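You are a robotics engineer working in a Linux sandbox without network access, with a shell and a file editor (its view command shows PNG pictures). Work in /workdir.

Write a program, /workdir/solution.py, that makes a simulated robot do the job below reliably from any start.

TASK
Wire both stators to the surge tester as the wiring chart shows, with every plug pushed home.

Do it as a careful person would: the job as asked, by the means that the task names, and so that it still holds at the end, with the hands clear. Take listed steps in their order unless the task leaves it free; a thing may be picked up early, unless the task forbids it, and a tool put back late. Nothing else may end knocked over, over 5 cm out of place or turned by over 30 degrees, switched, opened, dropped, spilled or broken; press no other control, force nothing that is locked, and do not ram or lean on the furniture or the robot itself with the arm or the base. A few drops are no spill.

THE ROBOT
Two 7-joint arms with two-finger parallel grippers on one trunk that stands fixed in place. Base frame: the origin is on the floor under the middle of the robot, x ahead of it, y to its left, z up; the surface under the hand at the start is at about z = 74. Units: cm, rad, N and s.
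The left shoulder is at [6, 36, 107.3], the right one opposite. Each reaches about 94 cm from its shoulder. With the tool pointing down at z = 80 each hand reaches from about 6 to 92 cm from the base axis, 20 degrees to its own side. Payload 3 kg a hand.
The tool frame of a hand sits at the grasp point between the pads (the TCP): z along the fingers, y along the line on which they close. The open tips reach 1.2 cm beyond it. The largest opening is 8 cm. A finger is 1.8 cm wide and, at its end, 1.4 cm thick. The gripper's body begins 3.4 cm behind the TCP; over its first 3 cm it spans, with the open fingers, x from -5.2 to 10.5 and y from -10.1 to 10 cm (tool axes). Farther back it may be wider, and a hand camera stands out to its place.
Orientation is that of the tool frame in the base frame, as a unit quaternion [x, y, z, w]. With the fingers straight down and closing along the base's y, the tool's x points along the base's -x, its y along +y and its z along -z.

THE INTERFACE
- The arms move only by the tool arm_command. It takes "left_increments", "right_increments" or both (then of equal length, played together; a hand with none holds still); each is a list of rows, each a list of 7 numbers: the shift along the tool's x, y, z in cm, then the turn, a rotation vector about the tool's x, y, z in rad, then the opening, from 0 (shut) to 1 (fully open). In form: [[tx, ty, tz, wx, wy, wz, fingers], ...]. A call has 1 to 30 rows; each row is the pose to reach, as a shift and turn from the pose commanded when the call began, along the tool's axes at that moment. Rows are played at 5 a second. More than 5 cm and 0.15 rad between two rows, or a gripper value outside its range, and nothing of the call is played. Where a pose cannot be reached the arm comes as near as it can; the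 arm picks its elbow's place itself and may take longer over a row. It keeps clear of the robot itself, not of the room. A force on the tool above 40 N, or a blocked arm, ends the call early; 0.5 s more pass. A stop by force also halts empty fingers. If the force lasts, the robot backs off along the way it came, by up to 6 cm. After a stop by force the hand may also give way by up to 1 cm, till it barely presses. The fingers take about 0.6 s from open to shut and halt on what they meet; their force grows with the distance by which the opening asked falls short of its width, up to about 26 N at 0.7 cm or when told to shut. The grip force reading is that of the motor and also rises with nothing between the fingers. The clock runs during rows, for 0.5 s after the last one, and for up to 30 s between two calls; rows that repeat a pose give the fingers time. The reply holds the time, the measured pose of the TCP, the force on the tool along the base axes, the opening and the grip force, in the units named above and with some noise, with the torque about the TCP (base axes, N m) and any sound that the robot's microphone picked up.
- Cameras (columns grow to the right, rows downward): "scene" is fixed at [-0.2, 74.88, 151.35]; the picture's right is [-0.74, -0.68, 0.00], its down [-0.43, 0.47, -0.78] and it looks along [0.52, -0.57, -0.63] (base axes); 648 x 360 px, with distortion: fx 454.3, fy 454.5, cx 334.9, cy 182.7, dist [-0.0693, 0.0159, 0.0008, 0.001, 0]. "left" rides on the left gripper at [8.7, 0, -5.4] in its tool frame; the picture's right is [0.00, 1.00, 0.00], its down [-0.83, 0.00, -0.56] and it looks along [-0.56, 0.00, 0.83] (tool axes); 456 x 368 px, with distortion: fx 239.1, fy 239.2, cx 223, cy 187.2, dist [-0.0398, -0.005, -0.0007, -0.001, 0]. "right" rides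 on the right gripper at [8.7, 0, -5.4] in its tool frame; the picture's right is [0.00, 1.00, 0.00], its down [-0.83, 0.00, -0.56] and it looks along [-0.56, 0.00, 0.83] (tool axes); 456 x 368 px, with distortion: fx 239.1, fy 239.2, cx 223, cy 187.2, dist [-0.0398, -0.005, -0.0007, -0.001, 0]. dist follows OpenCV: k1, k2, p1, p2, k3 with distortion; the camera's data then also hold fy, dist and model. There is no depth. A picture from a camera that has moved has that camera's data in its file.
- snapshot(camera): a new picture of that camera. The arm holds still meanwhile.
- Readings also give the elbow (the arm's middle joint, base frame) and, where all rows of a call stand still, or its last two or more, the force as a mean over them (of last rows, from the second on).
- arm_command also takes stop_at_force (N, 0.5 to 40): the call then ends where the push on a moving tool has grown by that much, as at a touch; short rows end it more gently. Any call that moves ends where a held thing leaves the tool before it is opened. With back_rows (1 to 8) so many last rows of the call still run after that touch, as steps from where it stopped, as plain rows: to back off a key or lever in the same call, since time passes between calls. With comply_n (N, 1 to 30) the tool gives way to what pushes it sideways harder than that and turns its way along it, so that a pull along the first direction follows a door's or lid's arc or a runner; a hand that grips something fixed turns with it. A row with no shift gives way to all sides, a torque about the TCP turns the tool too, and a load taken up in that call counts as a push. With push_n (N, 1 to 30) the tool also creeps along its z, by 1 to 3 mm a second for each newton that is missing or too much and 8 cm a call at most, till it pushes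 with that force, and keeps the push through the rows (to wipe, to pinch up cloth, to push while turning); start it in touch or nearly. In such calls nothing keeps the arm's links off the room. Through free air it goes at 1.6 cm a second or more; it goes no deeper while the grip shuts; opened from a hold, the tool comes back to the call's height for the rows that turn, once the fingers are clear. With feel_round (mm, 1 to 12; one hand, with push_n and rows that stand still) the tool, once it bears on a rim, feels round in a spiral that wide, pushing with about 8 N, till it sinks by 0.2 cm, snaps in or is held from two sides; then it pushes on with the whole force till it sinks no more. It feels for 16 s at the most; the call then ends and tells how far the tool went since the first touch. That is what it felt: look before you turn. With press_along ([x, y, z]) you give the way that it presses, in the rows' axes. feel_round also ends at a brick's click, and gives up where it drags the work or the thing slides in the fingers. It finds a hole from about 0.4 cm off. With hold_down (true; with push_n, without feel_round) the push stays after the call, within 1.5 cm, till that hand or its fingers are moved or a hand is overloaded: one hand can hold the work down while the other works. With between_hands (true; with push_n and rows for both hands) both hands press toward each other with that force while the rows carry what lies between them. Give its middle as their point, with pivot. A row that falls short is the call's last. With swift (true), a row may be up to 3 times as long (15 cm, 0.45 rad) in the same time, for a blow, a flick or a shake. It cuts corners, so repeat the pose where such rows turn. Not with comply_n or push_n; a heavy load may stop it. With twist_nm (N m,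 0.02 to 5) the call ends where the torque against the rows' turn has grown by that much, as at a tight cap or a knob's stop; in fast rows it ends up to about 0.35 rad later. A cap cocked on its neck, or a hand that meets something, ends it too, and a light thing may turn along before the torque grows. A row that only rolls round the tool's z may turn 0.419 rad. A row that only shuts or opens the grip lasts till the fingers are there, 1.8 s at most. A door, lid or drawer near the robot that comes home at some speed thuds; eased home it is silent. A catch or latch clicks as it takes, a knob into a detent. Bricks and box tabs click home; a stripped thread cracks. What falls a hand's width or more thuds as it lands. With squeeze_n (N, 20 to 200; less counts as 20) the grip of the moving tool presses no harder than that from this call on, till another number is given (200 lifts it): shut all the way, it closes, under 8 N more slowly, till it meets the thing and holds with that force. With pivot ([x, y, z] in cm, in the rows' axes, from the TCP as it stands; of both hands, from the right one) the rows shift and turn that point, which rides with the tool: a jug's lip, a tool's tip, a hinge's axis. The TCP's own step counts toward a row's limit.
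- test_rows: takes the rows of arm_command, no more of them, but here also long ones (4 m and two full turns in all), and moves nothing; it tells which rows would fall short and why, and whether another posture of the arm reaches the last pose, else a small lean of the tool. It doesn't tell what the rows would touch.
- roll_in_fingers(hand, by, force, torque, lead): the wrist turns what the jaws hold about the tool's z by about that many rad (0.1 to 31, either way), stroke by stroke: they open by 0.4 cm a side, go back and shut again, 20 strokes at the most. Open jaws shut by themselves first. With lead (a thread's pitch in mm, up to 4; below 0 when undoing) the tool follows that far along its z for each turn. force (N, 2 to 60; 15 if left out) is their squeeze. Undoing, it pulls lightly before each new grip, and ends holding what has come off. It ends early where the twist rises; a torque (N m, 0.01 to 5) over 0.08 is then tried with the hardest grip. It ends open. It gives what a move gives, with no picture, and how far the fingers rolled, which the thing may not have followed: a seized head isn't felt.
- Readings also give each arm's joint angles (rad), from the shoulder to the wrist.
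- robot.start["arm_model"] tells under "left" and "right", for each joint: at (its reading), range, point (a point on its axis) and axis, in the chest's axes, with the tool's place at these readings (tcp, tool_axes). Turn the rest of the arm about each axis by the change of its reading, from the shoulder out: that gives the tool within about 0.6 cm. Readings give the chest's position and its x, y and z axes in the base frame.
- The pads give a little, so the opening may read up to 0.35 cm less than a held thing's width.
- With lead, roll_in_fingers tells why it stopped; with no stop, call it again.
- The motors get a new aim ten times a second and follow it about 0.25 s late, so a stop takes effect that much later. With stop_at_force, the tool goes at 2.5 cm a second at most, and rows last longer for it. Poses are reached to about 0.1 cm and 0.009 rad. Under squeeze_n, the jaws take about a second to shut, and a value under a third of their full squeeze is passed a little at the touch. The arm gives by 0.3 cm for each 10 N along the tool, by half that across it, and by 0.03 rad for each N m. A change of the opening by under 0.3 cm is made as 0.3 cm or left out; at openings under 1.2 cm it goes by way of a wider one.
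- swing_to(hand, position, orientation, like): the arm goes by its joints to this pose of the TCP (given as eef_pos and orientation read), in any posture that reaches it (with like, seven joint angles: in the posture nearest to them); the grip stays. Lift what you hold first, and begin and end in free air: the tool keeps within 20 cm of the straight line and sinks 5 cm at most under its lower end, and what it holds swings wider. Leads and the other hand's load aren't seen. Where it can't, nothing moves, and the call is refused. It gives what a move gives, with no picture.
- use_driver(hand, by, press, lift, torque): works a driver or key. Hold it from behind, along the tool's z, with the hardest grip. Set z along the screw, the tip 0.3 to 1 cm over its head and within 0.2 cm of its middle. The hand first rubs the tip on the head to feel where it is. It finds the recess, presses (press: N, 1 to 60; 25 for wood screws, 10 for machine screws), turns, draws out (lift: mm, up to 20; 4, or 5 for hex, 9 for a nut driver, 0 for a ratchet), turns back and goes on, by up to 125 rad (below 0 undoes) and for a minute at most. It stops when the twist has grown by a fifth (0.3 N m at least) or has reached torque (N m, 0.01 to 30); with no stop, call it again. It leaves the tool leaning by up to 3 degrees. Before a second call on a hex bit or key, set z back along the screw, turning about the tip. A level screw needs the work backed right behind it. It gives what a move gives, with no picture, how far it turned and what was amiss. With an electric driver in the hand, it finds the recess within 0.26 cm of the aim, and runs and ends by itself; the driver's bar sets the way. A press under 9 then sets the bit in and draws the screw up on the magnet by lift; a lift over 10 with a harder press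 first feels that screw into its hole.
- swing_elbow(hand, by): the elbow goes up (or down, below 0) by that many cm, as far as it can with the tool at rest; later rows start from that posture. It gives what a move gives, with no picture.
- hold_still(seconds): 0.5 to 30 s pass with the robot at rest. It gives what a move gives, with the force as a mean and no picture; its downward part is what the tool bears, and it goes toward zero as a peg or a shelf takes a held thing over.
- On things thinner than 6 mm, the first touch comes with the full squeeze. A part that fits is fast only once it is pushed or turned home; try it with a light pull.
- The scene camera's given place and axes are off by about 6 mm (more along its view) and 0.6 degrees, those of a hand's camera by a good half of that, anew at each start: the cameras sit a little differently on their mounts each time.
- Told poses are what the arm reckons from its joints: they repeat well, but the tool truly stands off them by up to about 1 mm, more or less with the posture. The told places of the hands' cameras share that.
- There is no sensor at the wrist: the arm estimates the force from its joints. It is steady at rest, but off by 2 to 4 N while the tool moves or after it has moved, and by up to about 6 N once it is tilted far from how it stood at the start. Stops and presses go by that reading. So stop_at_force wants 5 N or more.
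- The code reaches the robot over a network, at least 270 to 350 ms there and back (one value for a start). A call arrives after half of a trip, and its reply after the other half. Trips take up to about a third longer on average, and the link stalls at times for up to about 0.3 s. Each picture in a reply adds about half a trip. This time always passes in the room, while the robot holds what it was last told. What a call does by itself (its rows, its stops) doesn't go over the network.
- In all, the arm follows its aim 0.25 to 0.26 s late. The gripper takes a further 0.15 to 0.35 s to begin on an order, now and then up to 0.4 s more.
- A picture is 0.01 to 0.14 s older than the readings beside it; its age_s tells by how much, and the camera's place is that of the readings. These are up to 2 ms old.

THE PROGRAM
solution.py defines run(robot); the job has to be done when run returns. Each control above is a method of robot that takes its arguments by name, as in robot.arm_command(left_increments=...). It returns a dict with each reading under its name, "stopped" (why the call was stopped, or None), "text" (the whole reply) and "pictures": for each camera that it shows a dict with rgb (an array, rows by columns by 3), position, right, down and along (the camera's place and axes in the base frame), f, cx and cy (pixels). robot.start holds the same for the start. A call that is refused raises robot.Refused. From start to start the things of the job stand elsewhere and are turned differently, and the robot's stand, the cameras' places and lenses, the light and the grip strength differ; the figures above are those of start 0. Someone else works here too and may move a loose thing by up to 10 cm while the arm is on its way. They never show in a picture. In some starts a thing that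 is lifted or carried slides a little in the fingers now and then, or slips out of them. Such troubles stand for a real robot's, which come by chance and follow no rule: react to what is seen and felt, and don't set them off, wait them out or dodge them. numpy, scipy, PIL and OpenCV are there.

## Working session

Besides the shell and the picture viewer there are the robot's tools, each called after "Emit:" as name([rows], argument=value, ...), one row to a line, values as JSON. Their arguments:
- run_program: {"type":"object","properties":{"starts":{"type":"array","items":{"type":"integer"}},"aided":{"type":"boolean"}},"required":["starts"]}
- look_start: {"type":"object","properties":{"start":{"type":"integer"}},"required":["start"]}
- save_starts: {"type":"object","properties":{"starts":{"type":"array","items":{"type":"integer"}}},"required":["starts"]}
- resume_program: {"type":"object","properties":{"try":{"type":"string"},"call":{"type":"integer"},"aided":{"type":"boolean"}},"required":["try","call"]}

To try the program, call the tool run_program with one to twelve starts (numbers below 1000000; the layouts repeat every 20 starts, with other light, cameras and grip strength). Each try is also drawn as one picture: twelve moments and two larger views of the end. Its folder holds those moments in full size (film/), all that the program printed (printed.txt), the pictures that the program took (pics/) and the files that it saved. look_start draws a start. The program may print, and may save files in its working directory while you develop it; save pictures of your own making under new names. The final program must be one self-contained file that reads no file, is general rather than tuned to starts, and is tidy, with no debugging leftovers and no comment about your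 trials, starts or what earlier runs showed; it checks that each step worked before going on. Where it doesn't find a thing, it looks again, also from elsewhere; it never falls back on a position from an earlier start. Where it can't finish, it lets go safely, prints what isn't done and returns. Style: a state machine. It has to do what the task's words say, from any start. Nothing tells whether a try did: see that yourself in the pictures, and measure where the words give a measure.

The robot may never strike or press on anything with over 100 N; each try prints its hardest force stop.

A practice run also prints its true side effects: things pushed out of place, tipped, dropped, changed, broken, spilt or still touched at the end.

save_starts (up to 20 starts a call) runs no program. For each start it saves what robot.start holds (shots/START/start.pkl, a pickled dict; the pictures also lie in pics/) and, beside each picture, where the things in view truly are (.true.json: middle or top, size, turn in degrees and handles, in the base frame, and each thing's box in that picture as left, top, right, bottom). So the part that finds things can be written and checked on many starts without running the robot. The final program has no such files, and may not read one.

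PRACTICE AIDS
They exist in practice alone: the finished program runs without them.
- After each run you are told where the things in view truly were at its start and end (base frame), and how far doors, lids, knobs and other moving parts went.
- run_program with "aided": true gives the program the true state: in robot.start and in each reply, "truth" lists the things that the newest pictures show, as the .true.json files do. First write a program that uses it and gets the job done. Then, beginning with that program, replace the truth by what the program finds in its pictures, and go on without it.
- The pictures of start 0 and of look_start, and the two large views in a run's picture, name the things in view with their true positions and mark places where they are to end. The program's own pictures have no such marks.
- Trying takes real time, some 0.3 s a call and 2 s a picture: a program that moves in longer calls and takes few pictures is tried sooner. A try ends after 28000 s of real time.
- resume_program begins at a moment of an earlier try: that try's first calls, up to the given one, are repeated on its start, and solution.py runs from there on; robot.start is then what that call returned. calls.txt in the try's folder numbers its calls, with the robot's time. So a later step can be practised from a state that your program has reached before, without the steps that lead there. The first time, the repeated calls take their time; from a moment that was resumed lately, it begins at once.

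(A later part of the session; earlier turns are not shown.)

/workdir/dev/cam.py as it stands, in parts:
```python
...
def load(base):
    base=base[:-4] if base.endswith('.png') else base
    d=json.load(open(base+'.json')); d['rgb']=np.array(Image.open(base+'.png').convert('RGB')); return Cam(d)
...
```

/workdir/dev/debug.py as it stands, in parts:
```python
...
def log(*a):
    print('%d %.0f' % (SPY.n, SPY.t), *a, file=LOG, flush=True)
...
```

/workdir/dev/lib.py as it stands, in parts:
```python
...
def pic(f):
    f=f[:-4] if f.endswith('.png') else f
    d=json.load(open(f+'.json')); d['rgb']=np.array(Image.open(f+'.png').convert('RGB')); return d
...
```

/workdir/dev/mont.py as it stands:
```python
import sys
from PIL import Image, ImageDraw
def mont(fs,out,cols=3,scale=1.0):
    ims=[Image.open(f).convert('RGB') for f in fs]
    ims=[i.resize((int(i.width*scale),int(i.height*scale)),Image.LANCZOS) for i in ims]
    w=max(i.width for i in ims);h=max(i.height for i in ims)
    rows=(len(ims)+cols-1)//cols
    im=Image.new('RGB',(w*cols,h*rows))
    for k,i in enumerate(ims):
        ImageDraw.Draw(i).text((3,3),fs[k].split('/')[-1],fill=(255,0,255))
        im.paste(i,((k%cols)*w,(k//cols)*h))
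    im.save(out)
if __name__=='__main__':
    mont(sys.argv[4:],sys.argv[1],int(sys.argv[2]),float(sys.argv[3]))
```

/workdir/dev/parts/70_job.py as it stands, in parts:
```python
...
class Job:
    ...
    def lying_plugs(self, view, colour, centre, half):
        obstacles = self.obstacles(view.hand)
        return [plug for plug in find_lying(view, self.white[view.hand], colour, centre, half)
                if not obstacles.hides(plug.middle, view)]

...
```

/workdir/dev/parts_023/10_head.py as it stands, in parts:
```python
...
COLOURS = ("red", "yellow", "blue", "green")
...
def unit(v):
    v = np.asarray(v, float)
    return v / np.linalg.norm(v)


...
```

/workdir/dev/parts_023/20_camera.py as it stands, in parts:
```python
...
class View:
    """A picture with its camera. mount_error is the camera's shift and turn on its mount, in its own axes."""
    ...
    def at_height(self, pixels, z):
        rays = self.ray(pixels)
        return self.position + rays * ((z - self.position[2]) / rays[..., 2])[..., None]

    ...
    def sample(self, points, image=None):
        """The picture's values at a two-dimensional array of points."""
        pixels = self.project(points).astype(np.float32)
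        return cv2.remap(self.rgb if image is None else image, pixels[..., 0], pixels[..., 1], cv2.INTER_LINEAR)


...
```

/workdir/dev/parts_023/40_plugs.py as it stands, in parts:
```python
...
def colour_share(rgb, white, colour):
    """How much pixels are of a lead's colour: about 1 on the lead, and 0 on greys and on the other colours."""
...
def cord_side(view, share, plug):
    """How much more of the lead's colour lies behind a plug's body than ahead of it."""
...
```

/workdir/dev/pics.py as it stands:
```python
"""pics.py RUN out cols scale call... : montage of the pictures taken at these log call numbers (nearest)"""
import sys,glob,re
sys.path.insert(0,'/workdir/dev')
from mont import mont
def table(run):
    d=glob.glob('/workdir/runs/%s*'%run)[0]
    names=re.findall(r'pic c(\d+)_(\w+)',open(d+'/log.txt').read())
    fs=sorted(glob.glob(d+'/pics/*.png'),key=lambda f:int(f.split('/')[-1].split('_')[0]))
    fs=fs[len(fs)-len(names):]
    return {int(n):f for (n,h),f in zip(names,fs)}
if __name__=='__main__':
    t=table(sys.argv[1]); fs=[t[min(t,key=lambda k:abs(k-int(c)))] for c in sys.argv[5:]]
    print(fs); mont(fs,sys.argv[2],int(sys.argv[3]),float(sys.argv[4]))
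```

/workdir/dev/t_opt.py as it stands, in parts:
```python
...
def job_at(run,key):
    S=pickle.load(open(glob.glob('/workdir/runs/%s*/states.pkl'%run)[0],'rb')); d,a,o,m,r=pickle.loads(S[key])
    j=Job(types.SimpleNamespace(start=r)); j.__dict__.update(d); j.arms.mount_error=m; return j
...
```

View /tmp/a.png

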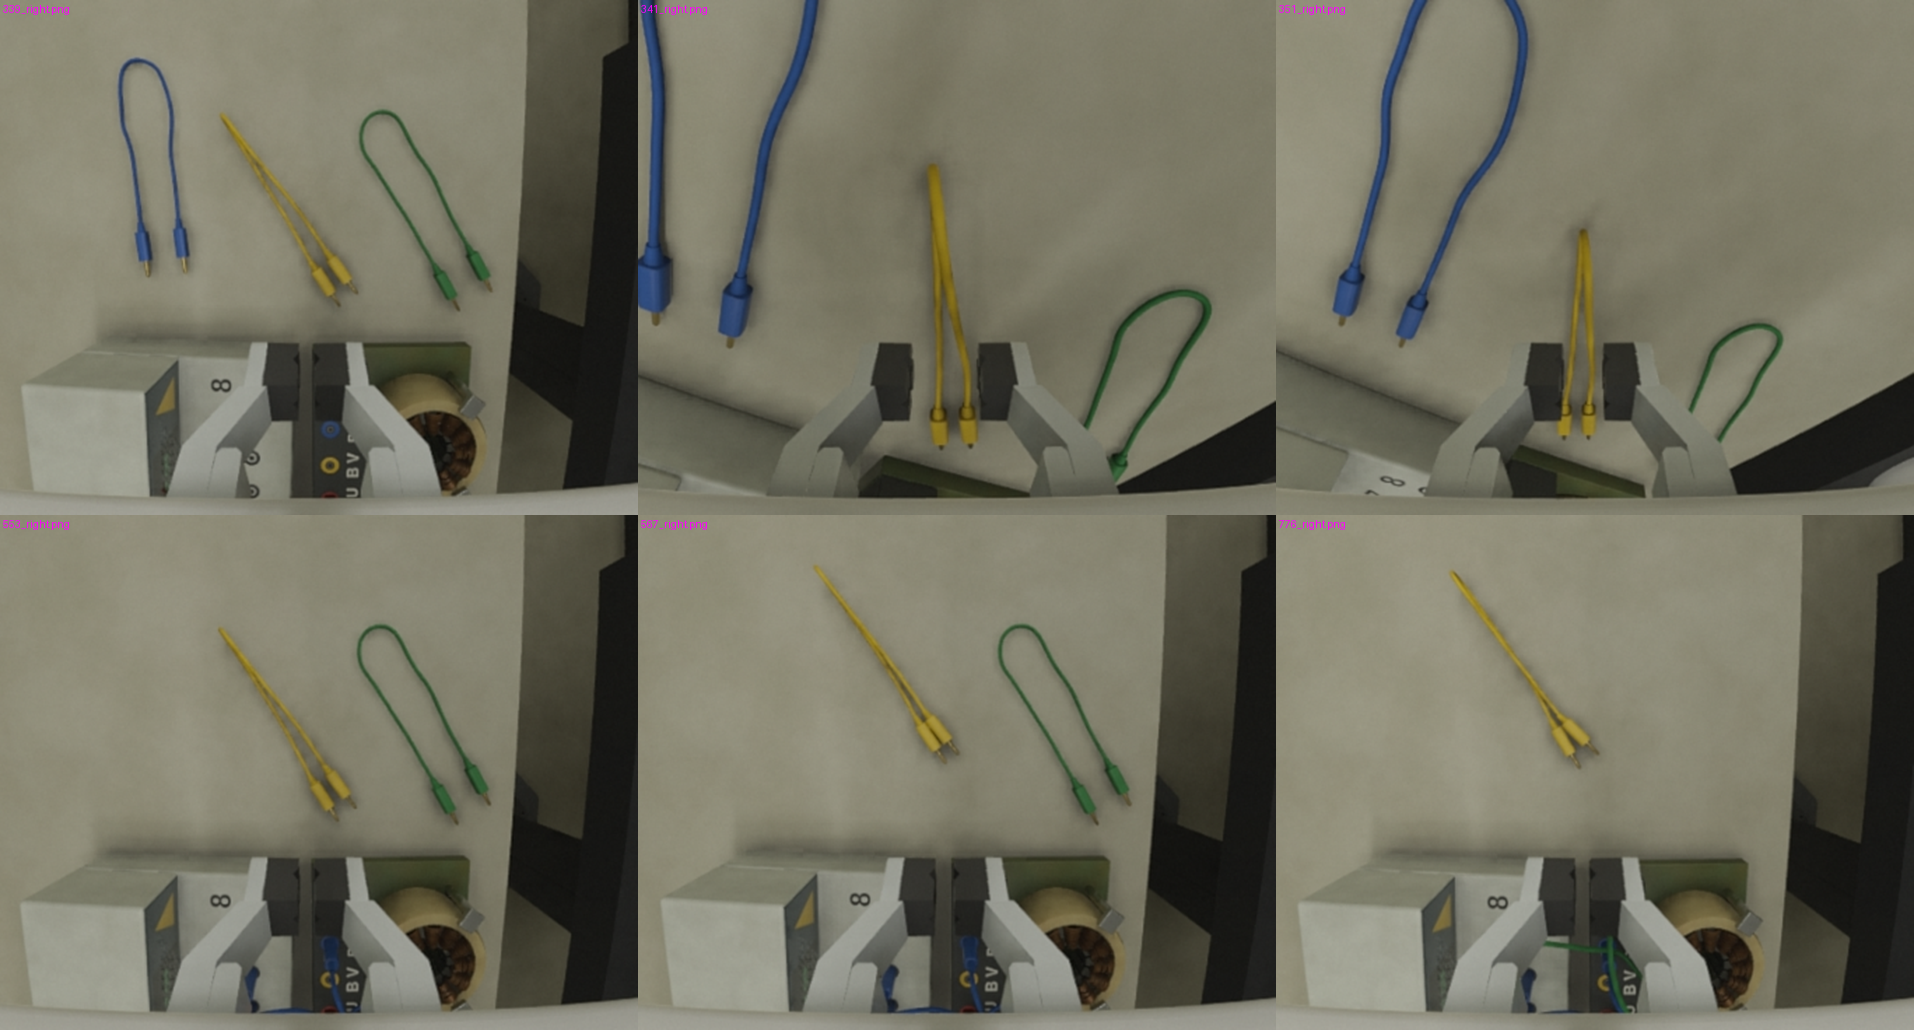

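```bash
cd /workdir/dev; grep -nE "STATE (pick_up|choose_lead)|pic c.*right" ../runs/024_start48/log.txt | head -60 | cut -c1-150; cat over.py | head -60; cat t_opt2.py
```

```text
9:17 40    pic c017_right
10:19 43    pic c019_right
11:21 46    pic c021_right
12:23 50    pic c023_right
13:25 54    pic c025_right
14:27 58    pic c027_right
20:30 66 STATE choose_lead None
24:36 77    pic c036_right
29:36 77 STATE pick_up (0, 0, 'red') right back 0 cost 0.0 [ 58.04 -29.76  75.4 ] z [ 0.  0. -1.]
30:38 84    pic c038_right
50:59 129    pic c059_right
52:61 132    pic c061_right
54:63 135    pic c063_right
56:65 137    pic c065_right
59:67 141    pic c067_right
62:69 144    pic c069_right
67:74 156    pic c074_right
69:76 159    pic c076_right
73:79 166    pic c079_right
104:108 254 STATE choose_lead None
108:114 265    pic c114_right
112:114 265 STATE pick_up (1, 4, 'red') left back 0 cost 0.0 [37.59 28.23 75.4 ] z [ 0.  0. -1.]
117:123 291    pic c123_right
119:125 293    pic c125_right
121:127 296    pic c127_right
124:130 301    pic c130_right
126:132 304    pic c132_right
128:134 307    pic c134_right
131:136 311    pic c136_right
134:138 313    pic c138_right
178:177 404    pic c177_right
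180:179 408    pic c179_right
184:182 414    pic c182_right
196:194 454 STATE choose_lead None
200:200 464    pic c200_right
201:200 464 STATE pick_up (2, 1, 'yellow') left back 0 cost 0.0 [63.27 25.85 75.4 ] z [ 0.  0. -1.]
206:209 489    pic c209_right
208:211 492    pic c211_right
210:213 494    pic c213_right
212:215 497    pic c215_right
215:217 501    pic c217_right
218:219 503    pic c219_right
223:223 511    pic c223_right
225:225 514    pic c225_right
227:227 517    pic c227_right
230:229 521    pic c229_right
233:231 523    pic c231_right
256:252 566    pic c252_right
258:254 569    pic c254_right
262:257 575    pic c257_right
293:289 670 STATE choose_lead None
297:295 680    pic c295_right
301:295 680 STATE pick_up (3, 5, 'yellow') right back 0 cost 0.0 [ 58.29 -35.19  75.4 ] z [ 0.  0. -1.]
302:297 689    pic c297_right
304:297 689 STATE choose_lead (3, 5, 'yellow')
308:304 699    pic c304_right
311:304 699 STATE pick_up (3, 5, 'yellow') right back 1 cost 2.3 [ 60.83 -38.8   75.2 ] z [ 0.  0. -1.]
312:306 708    pic c306_right
316:311 722 STATE choose_lead (3, 5, 'yellow')
320:318 736    pic c318_right
from lib import *
import pickle
ROWS=pickle.load(open('/workdir/dev/rows20.pkl','rb'))
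def views(k,hand):
    d=glob.glob('/workdir/runs/01[78]_start%d'%k)[0]
    fs=sorted(glob.glob(d+'/pics/*_%s.png'%hand))[-3:]
    return [View(pic(f),hand) for f in fs]
def topmap(k,hand,v,step=0.12):
    c=np.r_[ROWS[k][0][:2],74.3]+(-4,35*SIDE[hand],0)
    g=level_grid(c,26,17,step); return np.clip(v.sample(g)[::-1,::-1]*1.15,0,255).astype(np.uint8)
if __name__=='__main__':
  for part in (0,1):
    tiles=[]
    for k in range(10*part,10*part+10):
        for h in HANDS:
            t=topmap(k,h,views(k,h)[0],0.14).copy(); cv2.putText(t,'%d %s'%(k,h),(3,14),0,0.5,(255,255,255),1); tiles.append(t)
    sheet(tiles,'/workdir/dev/o%d.png'%part,7)
from t_opt import *
for k in range(20):
    j=Job(types.SimpleNamespace(start={'left_gripper_width':8,'right_gripper_width':8})); j.wiring=W; j.chart=CH[k][0]; s=''
    for h in HANDS:
        v=views(k,h)[0]; j.white[h]=white_of(k,h,v); j.rows[h]=dict(zip(SOCKETS,ROWS[k]))
        o=sorted(j.options(v),key=lambda x:x[0]); seen=[]
        for c,l,g in o:
            if l[2] not in seen: seen.append(l[2]); s+=' %s%.1f%s'%(l[2][0],c,'c' if g.on_cord else '')
        s+='  |'
    print(k,s)
```

```bash
cd /workdir/dev; python3 pics.py 024_start48 /tmp/a.png 3 1.4 36 38 114 200 718 746; python3 pics.py 024_start49 /tmp/b.png 4 1.05 216 219 231 404 406 420 432 734 744 758 770 772
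```

```text
['/workdir/runs/024_start48/pics/046_right.png', '/workdir/runs/024_start48/pics/049_right.png', '/workdir/runs/024_start48/pics/142_right.png', '/workdir/runs/024_start48/pics/237_right.png', '/workdir/runs/024_start48/pics/779_right.png', '/workdir/runs/024_start48/pics/807_right.png']
['/workdir/runs/024_start49/pics/253_left.png', '/workdir/runs/024_start49/pics/254_right.png', '/workdir/runs/024_start49/pics/268_left.png', '/workdir/runs/024_start49/pics/452_left.png', '/workdir/runs/024_start49/pics/453_right.png', '/workdir/runs/024_start49/pics/467_right.png', '/workdir/runs/024_start49/pics/481_left.png', '/workdir/runs/024_start49/pics/793_right.png', '/workdir/runs/024_start49/pics/802_right.png', '/workdir/runs/024_start49/pics/816_right.png', '/workdir/runs/024_start49/pics/830_left.png', '/workdir/runs/024_start49/pics/831_right.png']
```

View /tmp/a.png

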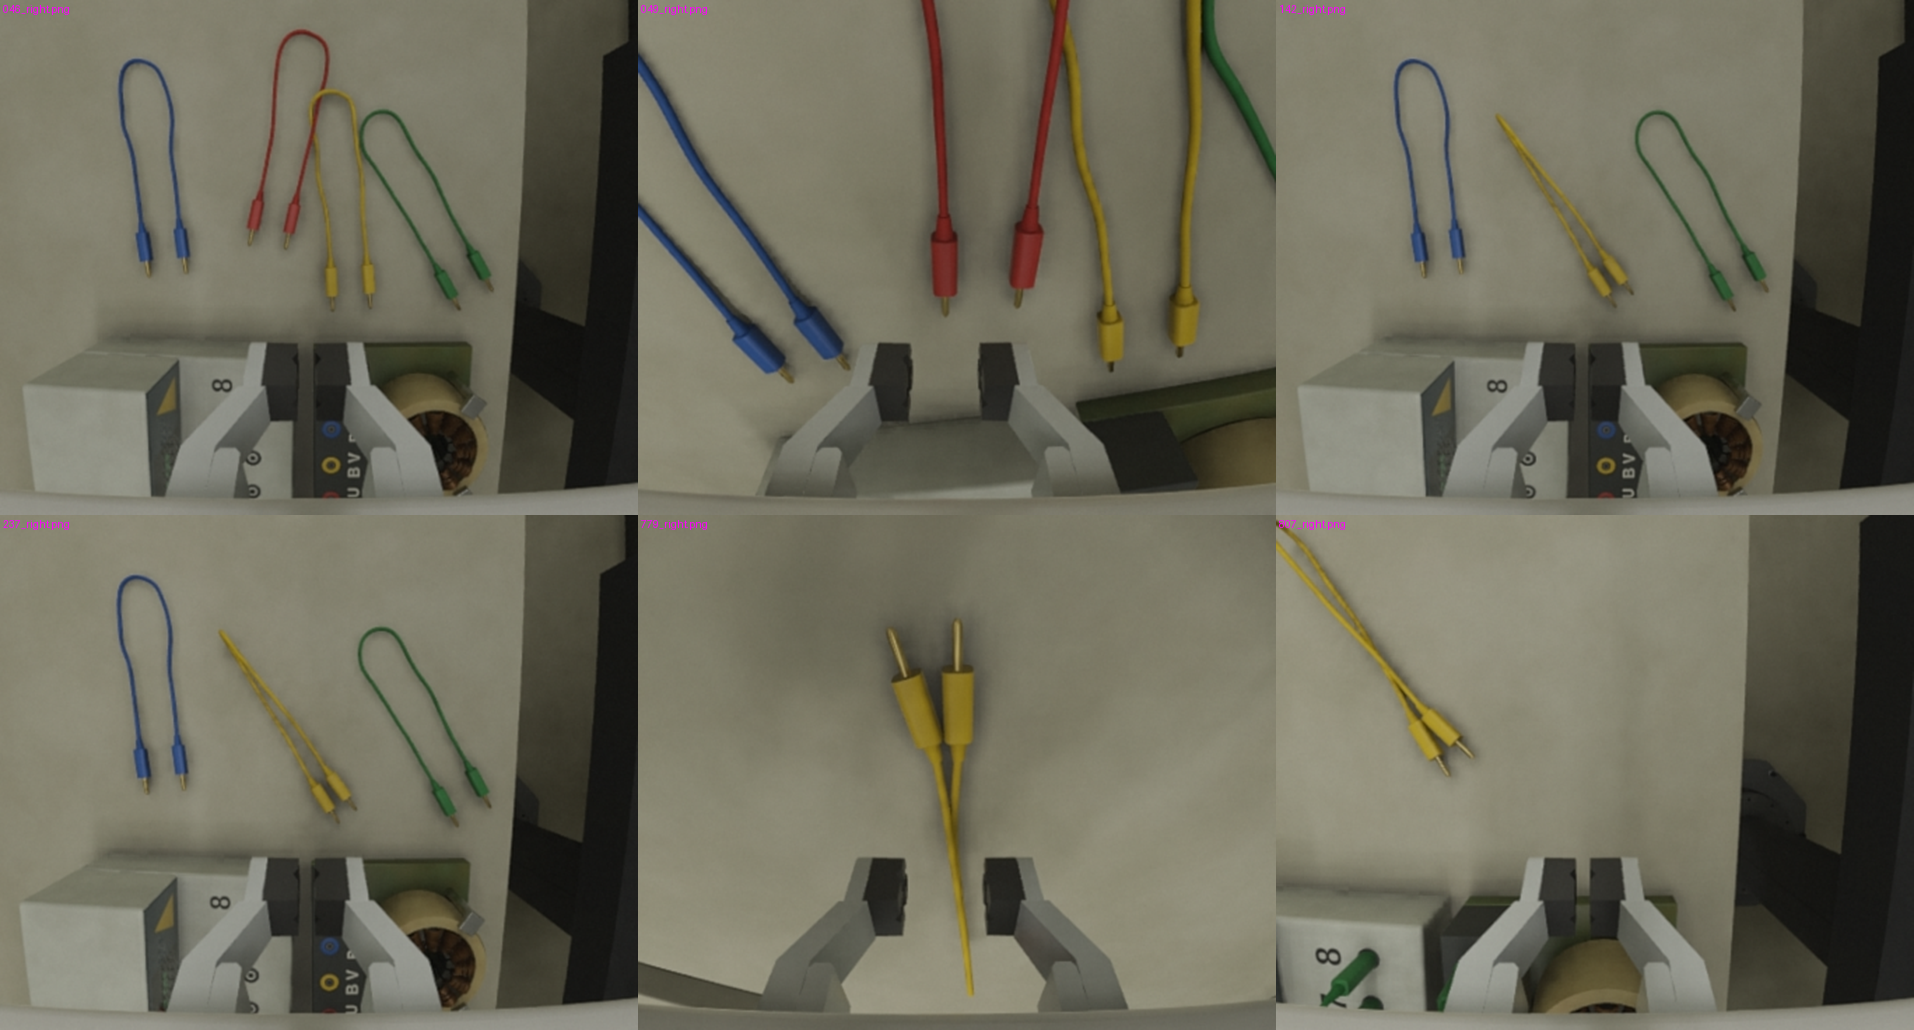

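View /tmp/b.png

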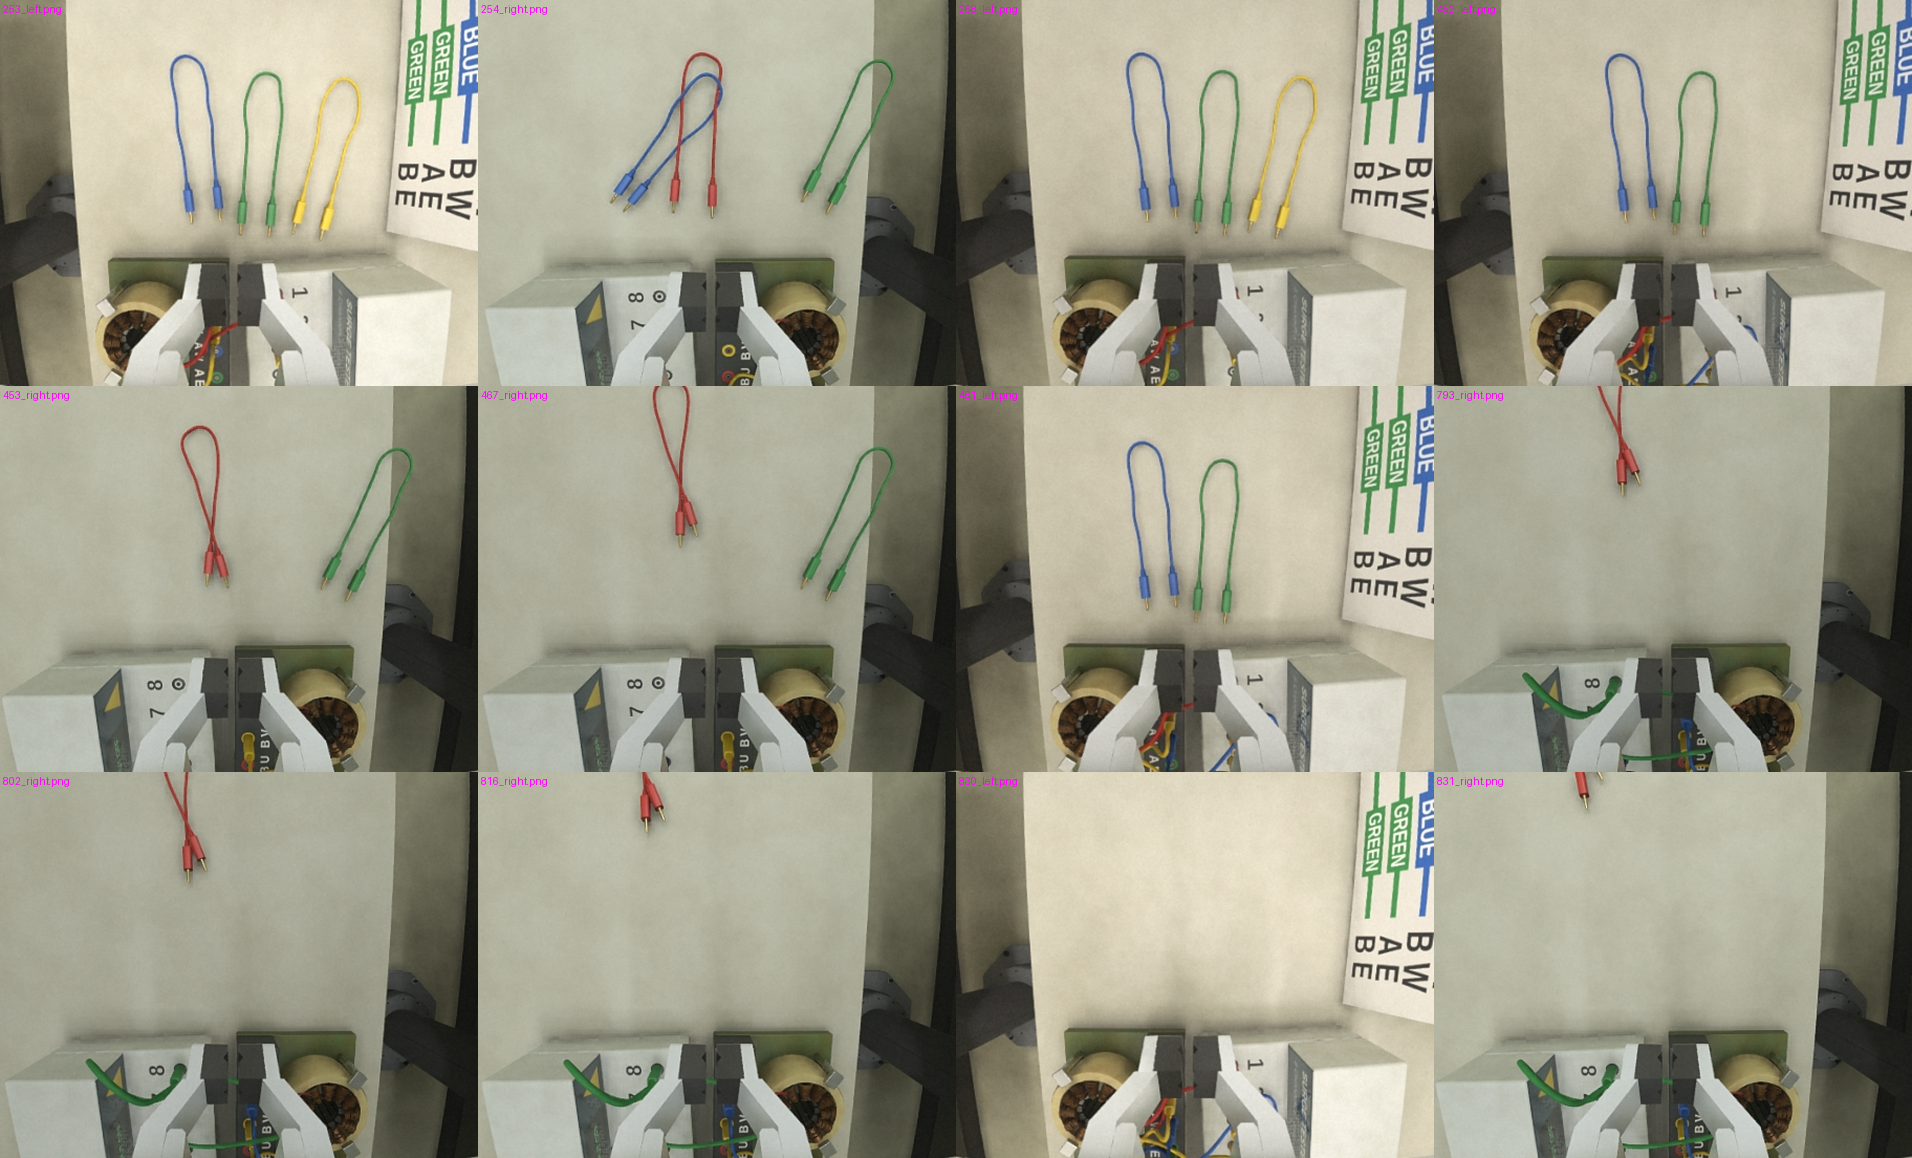

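```bash
cd /workdir/dev; cat lib.py | head -50; cat build.py; cat ed.py; cat > t_ly.py <<'E'
from t_opt import *
import re
def lying_views(run):
    d=glob.glob('/workdir/runs/%s*'%run)[0]; S=pickle.load(open(d+'/states.pkl','rb')); T=table(run)
    keys=sorted(S); L=dict((int(n),h) for n,h in re.findall(r'pic c(\d+)_(\w+)',open(d+'/log.txt').read()))
    for k,nx in zip(keys,keys[1:]):
        if k[1] in ('choose_lead','pick_up'):
            j=job_at(run,k)
            for c in T:
                if k[0]<c<=nx[0]: yield j,c,k[1],View(pic(T[c]),L[c],j.arms.mount_error[L[c]])
def ahead(view,share,plug):
    along,across=np.meshgrid(np.r_[2.1:3.3:0.2],[-0.55,-0.42,0.42,0.55])
    sideways=unit(np.cross(plug.axis,plug.middle-view.position))
    return view.sample(plug.middle+along[...,None]*plug.axis+across[...,None]*sideways,share).mean()
if __name__=='__main__':
  from multiprocessing import Pool
  def one(run):
    out=[]
    for j,c,st,v in lying_views(run):
        for col in COLOURS:
            sh=colour_share(v.rgb,j.white[v.hand],col)
            for p in j.lying_plugs(v,col,v.at_height(v.centre,74),32 if st=='choose_lead' else 8):
                out.append((run,c,st,col,p.middle,p.support,cord_side(v,sh,p),ahead(v,sh,p)))
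    return out
  runs=[d.split('/')[-1] for d in sorted(glob.glob('/workdir/runs/02[34]_*'))]
  R=sum(Pool(8).map(one,runs),[]); pickle.dump(R,open('/tmp/ly.pkl','wb'))
  A=np.array([r[5:] for r in R]); print(len(A))
  good=A[:,0]>0.88
  print(np.percentile(A[good],[0,1,5,50,95,99,100],axis=0))
  for r in R:
    if r[5]<=0.8 or r[6]<0.12 or r[7]>0.15: print(r[0],r[1],r[2][:4],r[3],r[4].round(1),'%.2f %.2f %.2f'%r[5:])
E
nproc; time python3 t_ly.py
```

```text
import glob,json,numpy as np
from PIL import Image, ImageDraw
src=''.join(open(f).read() for f in sorted(glob.glob('/workdir/dev/parts/*.py')))
exec(compile(src,'parts','exec'))
def pic(f):
    f=f[:-4] if f.endswith('.png') else f
    d=json.load(open(f+'.json')); d['rgb']=np.array(Image.open(f+'.png').convert('RGB')); return d
np.set_printoptions(precision=3,suppress=True,linewidth=160)
def draw_plug(v,plug,size=70,zoom=4):
    c=v.project(plug.middle); x0,y0=int(c[0]-size/2),int(c[1]-size/2)
    im=Image.fromarray(v.rgb.astype(np.uint8)).crop((x0,y0,x0+size,y0+size)).resize((size*zoom,)*2,Image.BICUBIC); d=ImageDraw.Draw(im)
    loc,_=outline(v,plug)
    for p in list(v.project(plug.at(loc)))+[v.project(plug.tip)]:
        x,y=(p[0]-x0+.5)*zoom,(p[1]-y0+.5)*zoom; d.ellipse([x-1,y-1,x+1,y+1],fill=(0,255,255))
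    return np.array(im)
def sheet(tiles,out,cols):
    h=max(t.shape[0] for t in tiles); w=max(t.shape[1] for t in tiles)
    o=np.zeros((h*((len(tiles)+cols-1)//cols),w*cols,3),np.uint8)
    for k,t in enumerate(tiles): o[k//cols*h:k//cols*h+t.shape[0],k%cols*w:k%cols*w+t.shape[1]]=t
    Image.fromarray(o).save(out)
ERR0={'left':np.array([-0.032,0.148,0.109,0.0004,0.001,0.003]),'right':np.array([0.051,-0.28,0.533,-0.004,0.002,0.006])}
"""build.py [final] | [stop=N] [resume=run:call:state] [extra=file]"""
import sys,glob,pickle,base64,re
src=''.join(open(f).read() for f in sorted(glob.glob('/workdir/dev/parts/*.py')))
a=dict(x.split('=') if '=' in x else (x,1) for x in sys.argv[1:])
if 'final' not in a:
    res=None
    if 'resume' in a:
        res=[]
        for item in a['resume'].split(','):
            r,n,name=item.split(':'); S=pickle.load(open(glob.glob('/workdir/runs/%s*/states.pkl'%r)[0],'rb'))
            res.append((int(n),name,base64.b64encode(S[int(n),name]).decode()))
    names=[n for n in 'survey study_chart take_stock choose_lead pick_up hang_up take_hanging hand_over bring_down plug_in unplug inspect fetch lay_down draw_back withdraw let_hang let_go'.split() if 'def %s(self'%n in src]
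    src+='\nRESUME=%r\nSTOP_AFTER=%s\nSTATE_NAMES=%r\n'%(res,a.get('stop',99),names)+open('/workdir/dev/debug.py').read()
    if 'extra' in a: src+=open(a['extra']).read()
compile(src,'solution','exec'); open('/workdir/solution.py','w').write(src)
P='/workdir/dev/parts/40_plugs.py'; G='/workdir/dev/parts/50_grasps.py'; A='/workdir/dev/parts/60_arms.py'; J='/workdir/dev/parts/70_job.py'; D='/workdir/dev/debug.py'; S='/workdir/dev/parts/30_sockets.py'
def sub(f,a,b):
    s=open(f).read(); assert s.count(a)==1,(f,a,s.count(a)); open(f,'w').write(s.replace(a,b))
def span(f,a,b,new):
    s=open(f).read(); assert s.count(a)==1,(a,s.count(a)); i=s.index(a); j=s.index(b,i+1); open(f,'w').write(s[:i]+new+s[j:])
2
1382
[[0.88  0.009 0.   ]
 [0.882 0.1   0.   ]
 [0.886 0.182 0.   ]
 [0.945 0.32  0.   ]
 [0.979 0.432 0.118]
 [0.985 0.453 0.13 ]
 [0.99  0.5   0.316]]
023_start45 35 choo green [69.4 25.  74.7] 0.72 0.44 0.00
023_start45 120 choo yellow [75.4 22.4 74.6] 0.70 0.38 0.06
023_start45 120 choo green [69.4 25.  74.7] 0.70 0.44 0.00
023_start45 204 choo yellow [79.2 23.7 74.6] 0.73 0.27 0.11
023_start45 204 choo green [69.4 25.1 74.7] 0.74 0.45 0.00
023_start45 207 pick yellow [ 59.8 -21.7  74.7] 0.91 0.09 0.11
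023_start45 207 pick yellow [ 55.9 -22.3  74.7] 0.98 0.09 0.13
023_start45 342 choo green [69.4 25.1 74.7] 0.70 0.43 0.00
023_start45 345 pick yellow [75.4 22.3 74.6] 0.88 0.12 0.12
023_start45 345 pick yellow [79.2 23.7 74.5] 0.95 0.10 0.14
023_start45 420 choo green [69.2 24.5 74.6] 0.62 0.54 0.00
023_start45 511 choo green [69.2 24.5 74.6] 0.62 0.54 0.00
023_start45 514 pick blue [60.3 21.4 74.6] 0.75 0.13 0.02
023_start45 514 pick blue [56.9 23.3 74.8] 0.97 0.12 0.03
023_start45 628 choo green [69.2 24.5 74.6] 0.67 0.54 0.00
023_start45 628 choo green [67.3 25.6 74.6] 0.79 0.53 0.00
023_start45 784 choo green [69.2 24.6 74.6] 0.74 0.55 0.00
023_start50 35 choo red [33.4 29.8 74.6] 0.72 0.32 0.07
023_start50 38 pick blue [ 61.6 -26.1  74.6] 0.55 0.22 0.00
023_start50 119 choo red [33.4 29.9 74.6] 0.77 0.32 0.07
023_start50 122 pick red [33.4 30.  74.6] 0.93 0.05 0.20
023_start50 122 pick red [35.4 29.8 74.6] 0.59 0.18 0.10
023_start50 221 choo yellow [57.3 24.5 74.6] 0.59 0.03 0.31
023_start50 304 choo yellow [57.2 24.5 74.6] 0.66 0.03 0.33
023_start50 408 choo green [54.2 25.3 74.6] 0.58 0.22 0.00
023_start50 623 choo yellow [49.3 -3.4 74.6] 0.69 0.38 0.00
023_start50 624 choo blue [48.7  2.1 74.6] 0.56 0.08 0.47
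023_start50 711 choo yellow [49.3 -3.3 74.6] 0.72 0.41 0.00
023_start51 302 choo yellow [68.1 -8.2 74.6] 0.71 0.16 0.29
023_start51 305 pick yellow [ 60.2 -27.2  74.6] 0.99 0.10 0.13
023_start51 305 pick green [ 53.1 -34.   74.9] 0.91 0.01 0.00
023_start51 510 choo yellow [70.1 -9.8 74.6] 0.71 0.58 0.00
023_start51 511 choo blue [ 86.6 -28.   74.7] 0.79 0.39 0.00
023_start51 594 choo yellow [ 70.2 -10.   74.6] 0.71 0.57 0.00
023_start51 594 choo green [73.2 23.4 74.7] 0.80 0.39 0.00
023_start51 684 choo yellow [69.8 -9.2 74.6] 0.72 0.57 0.00
023_start55 36 choo green [ 46.5 -39.2  74.7] 0.79 0.44 0.00
023_start55 119 pick blue [55.8 13.6 74.6] 0.69 0.39 0.00
023_start55 618 choo yellow [ 64.9 -13.6  74.6] 0.78 0.18 0.09
023_start55 712 pick green [67.4 15.8 74.7] 0.57 0.15 0.00
023_start55 796 choo yellow [ 65.3 -13.5  74.6] 0.77 0.14 0.14
024_start42 35 choo green [60.  22.9 74.7] 0.75 0.42 0.00
024_start42 113 choo green [60.  22.8 74.7] 0.77 0.43 0.00
024_start42 116 pick blue [45.  22.  74.7] 0.55 0.59 0.00
024_start42 194 choo green [60.  22.8 74.7] 0.73 0.45 0.00
024_start42 307 choo green [60.  22.8 74.7] 0.72 0.44 0.00
024_start42 409 choo green [60.  22.9 74.7] 0.80 0.43 0.00
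024_start42 504 choo green [59.9 22.8 74.7] 0.80 0.44 0.00
024_start43 35 choo green [65.4  9.8 74.7] 0.80 0.37 0.00
024_start43 123 choo green [65.4  9.8 74.7] 0.75 0.38 0.00
024_start43 124 choo blue [ 75.6 -40.9  74.6] 0.65 0.36 0.00
024_start43 204 pick green [61.6 10.9 74.6] 0.56 0.18 0.00
024_start43 318 choo green [65.4  9.8 74.7] 0.77 0.38 0.00
024_start43 321 pick yellow [ 54.5 -37.4  74.6] 0.94 0.11 0.13
024_start43 321 pick yellow [ 50.5 -37.5  74.6] 0.98 0.10 0.14
024_start43 419 choo blue [ 75.6 -40.9  74.7] 0.74 0.35 0.00
024_start43 516 choo yellow [ 59.7 -18.9  74.6] 0.77 0.27 0.01
024_start43 693 choo yellow [ 59.8 -19.2  74.6] 0.77 0.24 0.00
024_start44 35 choo yellow [66.6 29.  74.6] 0.67 0.32 0.08
024_start44 116 choo red [ 71.7 -38.9  74.6] 0.81 0.16 0.20
024_start44 124 choo yellow [66.7 29.  74.6] 0.68 0.33 0.09
024_start44 125 choo red [ 71.5 -38.8  74.6] 0.88 0.14 0.24
024_start44 214 choo yellow [66.6 29.  74.6] 0.61 0.34 0.06
024_start44 215 choo red [ 71.9 -39.2  74.6] 0.74 0.21 0.14
024_start44 308 choo yellow [66.7 29.  74.6] 0.72 0.31 0.07
024_start44 311 pick yellow [ 55.7 -22.6  74.6] 0.90 0.11 0.12
024_start44 311 pick yellow [ 51.7 -22.7  74.6] 0.97 0.10 0.14
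024_start44 426 choo yellow [66.6 29.  74.6] 0.63 0.34 0.06
024_start44 426 choo green [65.2 21.3 74.7] 0.78 0.41 0.00
024_start44 513 choo yellow [66.7 29.  74.6] 0.75 0.32 0.11
024_start44 513 choo green [61.3 21.9 74.7] 0.80 0.39 0.00
024_start44 516 pick green [65.3 21.5 74.6] 0.89 0.05 0.08
024_start44 516 pick green [61.4 22.2 74.6] 0.85 0.02 0.01
024_start44 657 choo yellow [59.9 -4.2 74.6] 0.86 0.01 0.17
024_start44 749 pick green [61.4 22.1 74.8] 0.90 0.10 0.04
024_start47 127 choo green [68.1 26.6 74.7] 0.79 0.40 0.00
024_start47 214 pick blue [56.2 26.9 74.7] 0.73 0.37 0.00
024_start47 296 choo yellow [70.9 29.  74.6] 0.57 0.10 0.43
024_start47 422 choo yellow [73.1 27.3 74.6] 0.57 0.61 0.08
024_start47 509 choo yellow [72.9 27.4 74.6] 0.61 0.56 0.09
024_start47 512 pick yellow [72.  28.1 74.6] 0.85 0.24 0.17
024_start47 512 pick yellow [73.3 29.8 74.6] 0.85 0.23 0.23
024_start47 526 pick yellow [67.3 29.2 74.6] 0.77 0.34 0.13
024_start47 526 pick blue [60.  26.9 74.6] 0.67 0.46 0.00
024_start48 113 choo green [59.5 28.5 74.7] 0.78 0.41 0.00
024_start48 114 choo yellow [ 58.2 -35.   74.6] 0.67 0.17 0.51
024_start48 200 choo yellow [ 57.6 -34.1  74.6] 0.68 0.24 0.45
024_start48 294 choo green [59.5 28.5 74.7] 0.78 0.39 0.00
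024_start48 295 choo yellow [ 58.1 -34.9  74.6] 0.71 0.17 0.50
024_start48 303 choo green [59.5 28.5 74.7] 0.78 0.40 0.00
024_start48 304 choo yellow [ 58.3 -35.1  74.6] 0.70 0.13 0.58
024_start48 306 pick yellow [ 58.3 -35.1  74.6] 0.62 0.11 0.40
024_start48 317 choo green [59.5 28.5 74.7] 0.79 0.39 0.00
024_start48 318 choo yellow [ 57.1 -33.8  74.6] 0.65 0.11 0.64
024_start48 407 choo green [59.6 28.5 74.7] 0.79 0.39 0.00
024_start48 408 choo yellow [ 56.5 -32.9  74.6] 0.71 0.18 0.59
024_start48 410 pick yellow [ 49.3 -23.6  74.5] 0.91 0.07 0.32
024_start48 416 choo green [59.5 28.5 74.7] 0.76 0.39 0.00
024_start48 417 choo yellow [ 56.9 -33.5  74.6] 0.58 0.14 0.63
024_start48 498 choo yellow [54.1 -2.6 74.6] 0.64 0.10 0.26
024_start48 498 choo green [59.5 28.5 74.7] 0.77 0.39 0.00
024_start48 499 choo yellow [ 56.4 -32.8  74.6] 0.72 0.20 0.62
024_start48 501 pick yellow [ 56.7 -33.2  74.6] 0.57 0.11 0.87
024_start48 513 choo yellow [ 57.6 -34.5  74.6] 0.84 0.08 0.62
024_start48 515 pick yellow [ 58.5 -35.8  74.6] 0.66 0.04 0.37
024_start48 526 choo yellow [53.3 -3.  74.6] 0.68 0.11 0.43
024_start48 527 choo yellow [ 58.  -34.6  74.6] 0.76 0.04 0.62
024_start48 540 choo yellow [54.2 -2.5 74.6] 0.65 0.03 0.29
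024_start48 540 choo green [59.5 28.5 74.7] 0.79 0.40 0.00
024_start48 541 choo yellow [ 56.  -31.1  74.6] 0.58 0.21 0.44
024_start48 625 choo yellow [54.6 -2.8 74.6] 0.79 0.07 0.16
024_start48 626 choo yellow [ 55.8 -31.2  74.6] 0.59 0.19 0.48
024_start48 626 choo yellow [ 56.7 -32.4  74.6] 0.57 0.27 0.41
024_start48 715 choo yellow [54.7 -2.6 74.6] 0.75 0.07 0.12
024_start48 716 choo yellow [ 55.7 -31.3  74.6] 0.58 0.18 0.48
024_start48 724 choo yellow [54.5 -2.7 74.6] 0.80 0.09 0.05
024_start48 725 choo yellow [ 55.8 -31.3  74.6] 0.59 0.19 0.42
024_start48 725 choo yellow [ 57.  -32.9  74.6] 0.55 0.28 0.41
024_start48 727 pick yellow [ 53.6 -29.5  74.5] 0.77 0.44 0.10
024_start48 733 choo yellow [54.5 -2.7 74.6] 0.75 0.05 0.09
024_start48 734 choo yellow [ 56.  -31.4  74.6] 0.55 0.18 0.31
024_start48 742 choo yellow [54.2 -2.9 74.6] 0.65 0.06 0.26
024_start48 742 choo yellow [53.3 -3.4 74.6] 0.79 0.32 0.01
024_start48 746 choo yellow [ 59.8 -36.9  74.6] 0.56 0.06 0.43
024_start48 748 pick yellow [ 53.4 -29.3  74.6] 0.81 0.20 0.35
024_start48 754 choo yellow [53.3 -3.5 74.6] 0.70 0.35 0.00
024_start48 755 choo yellow [ 55.9 -31.6  74.6] 0.60 0.23 0.37
024_start48 763 choo yellow [54.4 -2.8 74.6] 0.70 0.04 0.24
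024_start48 764 choo yellow [ 52.8 -28.7  74.6] 0.58 0.50 0.10
024_start48 764 choo yellow [ 56.1 -31.4  74.6] 0.65 0.27 0.41
024_start48 772 choo yellow [54.4 -2.8 74.6] 0.76 0.04 0.14
024_start48 773 choo yellow [ 55.7 -31.2  74.6] 0.58 0.20 0.50
024_start48 775 pick yellow [ 54.8 -28.4  74.7] 0.71 0.44 0.09
024_start48 781 choo yellow [54.2 -2.8 74.6] 0.78 0.00 0.18
024_start48 785 choo yellow [ 60.  -37.1  74.6] 0.57 0.02 0.38
024_start48 793 choo yellow [54.6 -2.7 74.6] 0.78 0.07 0.08
024_start48 806 choo yellow [ 61.9 -39.9  74.6] 0.77 0.25 0.47
024_start48 814 choo yellow [54.7 -2.6 74.6] 0.73 0.06 0.10
024_start48 815 choo yellow [ 56.  -31.4  74.6] 0.56 0.21 0.33
024_start48 823 choo yellow [54.3 -2.8 74.6] 0.79 0.06 0.18
024_start48 830 choo yellow [ 56.4 -32.2  74.6] 0.58 0.24 0.39
024_start48 839 choo yellow [ 56.  -31.7  74.6] 0.61 0.25 0.39
024_start48 839 choo yellow [ 57.  -32.9  74.6] 0.57 0.27 0.40
024_start48 841 pick yellow [ 53.6 -29.5  74.5] 0.76 0.48 0.10
024_start48 848 choo yellow [ 56.1 -31.4  74.6] 0.61 0.28 0.40
024_start48 856 choo yellow [54.3 -2.8 74.6] 0.68 0.06 0.18
024_start48 860 choo yellow [ 59.7 -36.9  74.6] 0.56 0.07 0.44
024_start48 868 choo yellow [54.2 -2.8 74.6] 0.86 0.05 0.10
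024_start48 869 choo yellow [ 52.8 -28.7  74.6] 0.58 0.49 0.10
024_start48 869 choo yellow [ 56.4 -32.   74.6] 0.56 0.27 0.25
024_start48 877 choo yellow [54.3 -2.8 74.6] 0.74 0.05 0.19
024_start48 878 choo yellow [ 56.  -31.5  74.6] 0.57 0.19 0.29
024_start48 887 choo yellow [ 55.9 -31.3  74.6] 0.55 0.18 0.33
024_start48 895 choo red [65.9 15.7 74.6] 0.56 0.12 0.33
024_start48 895 choo yellow [54.5 -2.8 74.6] 0.70 0.09 0.06
024_start48 896 choo yellow [ 56.  -31.3  74.6] 0.60 0.24 0.37
024_start48 904 choo yellow [54.6 -2.7 74.6] 0.76 0.10 0.07
024_start48 905 choo yellow [ 56.1 -31.4  74.6] 0.61 0.28 0.39
024_start48 913 choo yellow [54.6 -2.7 74.6] 0.74 0.05 0.10
024_start48 914 choo yellow [ 55.8 -30.8  74.6] 0.57 0.15 0.51
024_start48 914 choo yellow [ 56.4 -32.2  74.6] 0.55 0.28 0.24
024_start48 922 choo yellow [54.5 -2.7 74.6] 0.80 0.08 0.08
024_start48 935 choo yellow [ 62.  -40.   74.6] 0.77 0.27 0.49
024_start49 119 pick blue [61.5 19.8 74.6] 0.77 0.22 0.00
024_start49 405 choo red [ 68.8 -33.   74.6] 0.78 0.52 0.06
024_start49 405 choo red [ 70.7 -33.4  74.6] 0.68 0.49 0.06
024_start49 407 pick red [ 70.6 -33.2  74.6] 0.76 0.38 0.08
024_start49 419 choo red [ 71.8 -38.5  74.6] 0.71 0.57 0.06
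024_start49 433 choo red [ 73.7 -45.3  74.6] 0.67 0.61 0.06
024_start49 648 choo red [ 73.7 -45.3  74.6] 0.62 0.60 0.06
024_start49 734 choo red [ 74.7 -53.   74.6] 0.57 0.26 0.26
024_start49 743 choo red [ 73.7 -45.3  74.6] 0.68 0.60 0.06
024_start49 743 choo green [69.2 -2.8 74.6] 0.72 0.11 0.51
024_start49 745 pick red [ 73.6 -45.2  74.7] 0.80 0.55 0.06
024_start49 757 choo red [ 76.2 -51.9  74.6] 0.70 0.63 0.06
024_start49 757 choo green [69.  -2.8 74.6] 0.65 -0.05 0.49
024_start49 759 pick red [ 76.1 -51.7  74.7] 0.77 0.54 0.05
024_start49 771 choo red [ 78.3 -54.9  74.6] 0.88 0.01 0.06
024_start49 771 choo green [69.2 -2.8 74.6] 0.68 0.02 0.51
024_start54 485 choo green [63.6  3.6 74.6] 0.68 0.03 0.29
024_start57 123 choo green [67.5 15.5 74.6] 0.73 0.38 0.00
024_start57 126 pick yellow [ 59.5 -34.7  74.6] 0.88 0.12 0.11
024_start57 471 choo yellow [ 63.7 -13.5  74.6] 0.91 0.10 0.18
024_start57 592 choo yellow [ 62.7 -13.3  74.6] 0.56 0.06 0.17
024_start57 689 choo yellow [ 63.  -13.1  74.6] 0.62 0.10 0.29
024_start57 689 choo yellow [ 64.3 -13.2  74.6] 0.72 0.11 0.13
024_start57 841 choo green [64.7 -9.  74.6] 0.60 0.29 0.11
real	1m47.811s
user	2m44.732s
sys	0m16.362s
```

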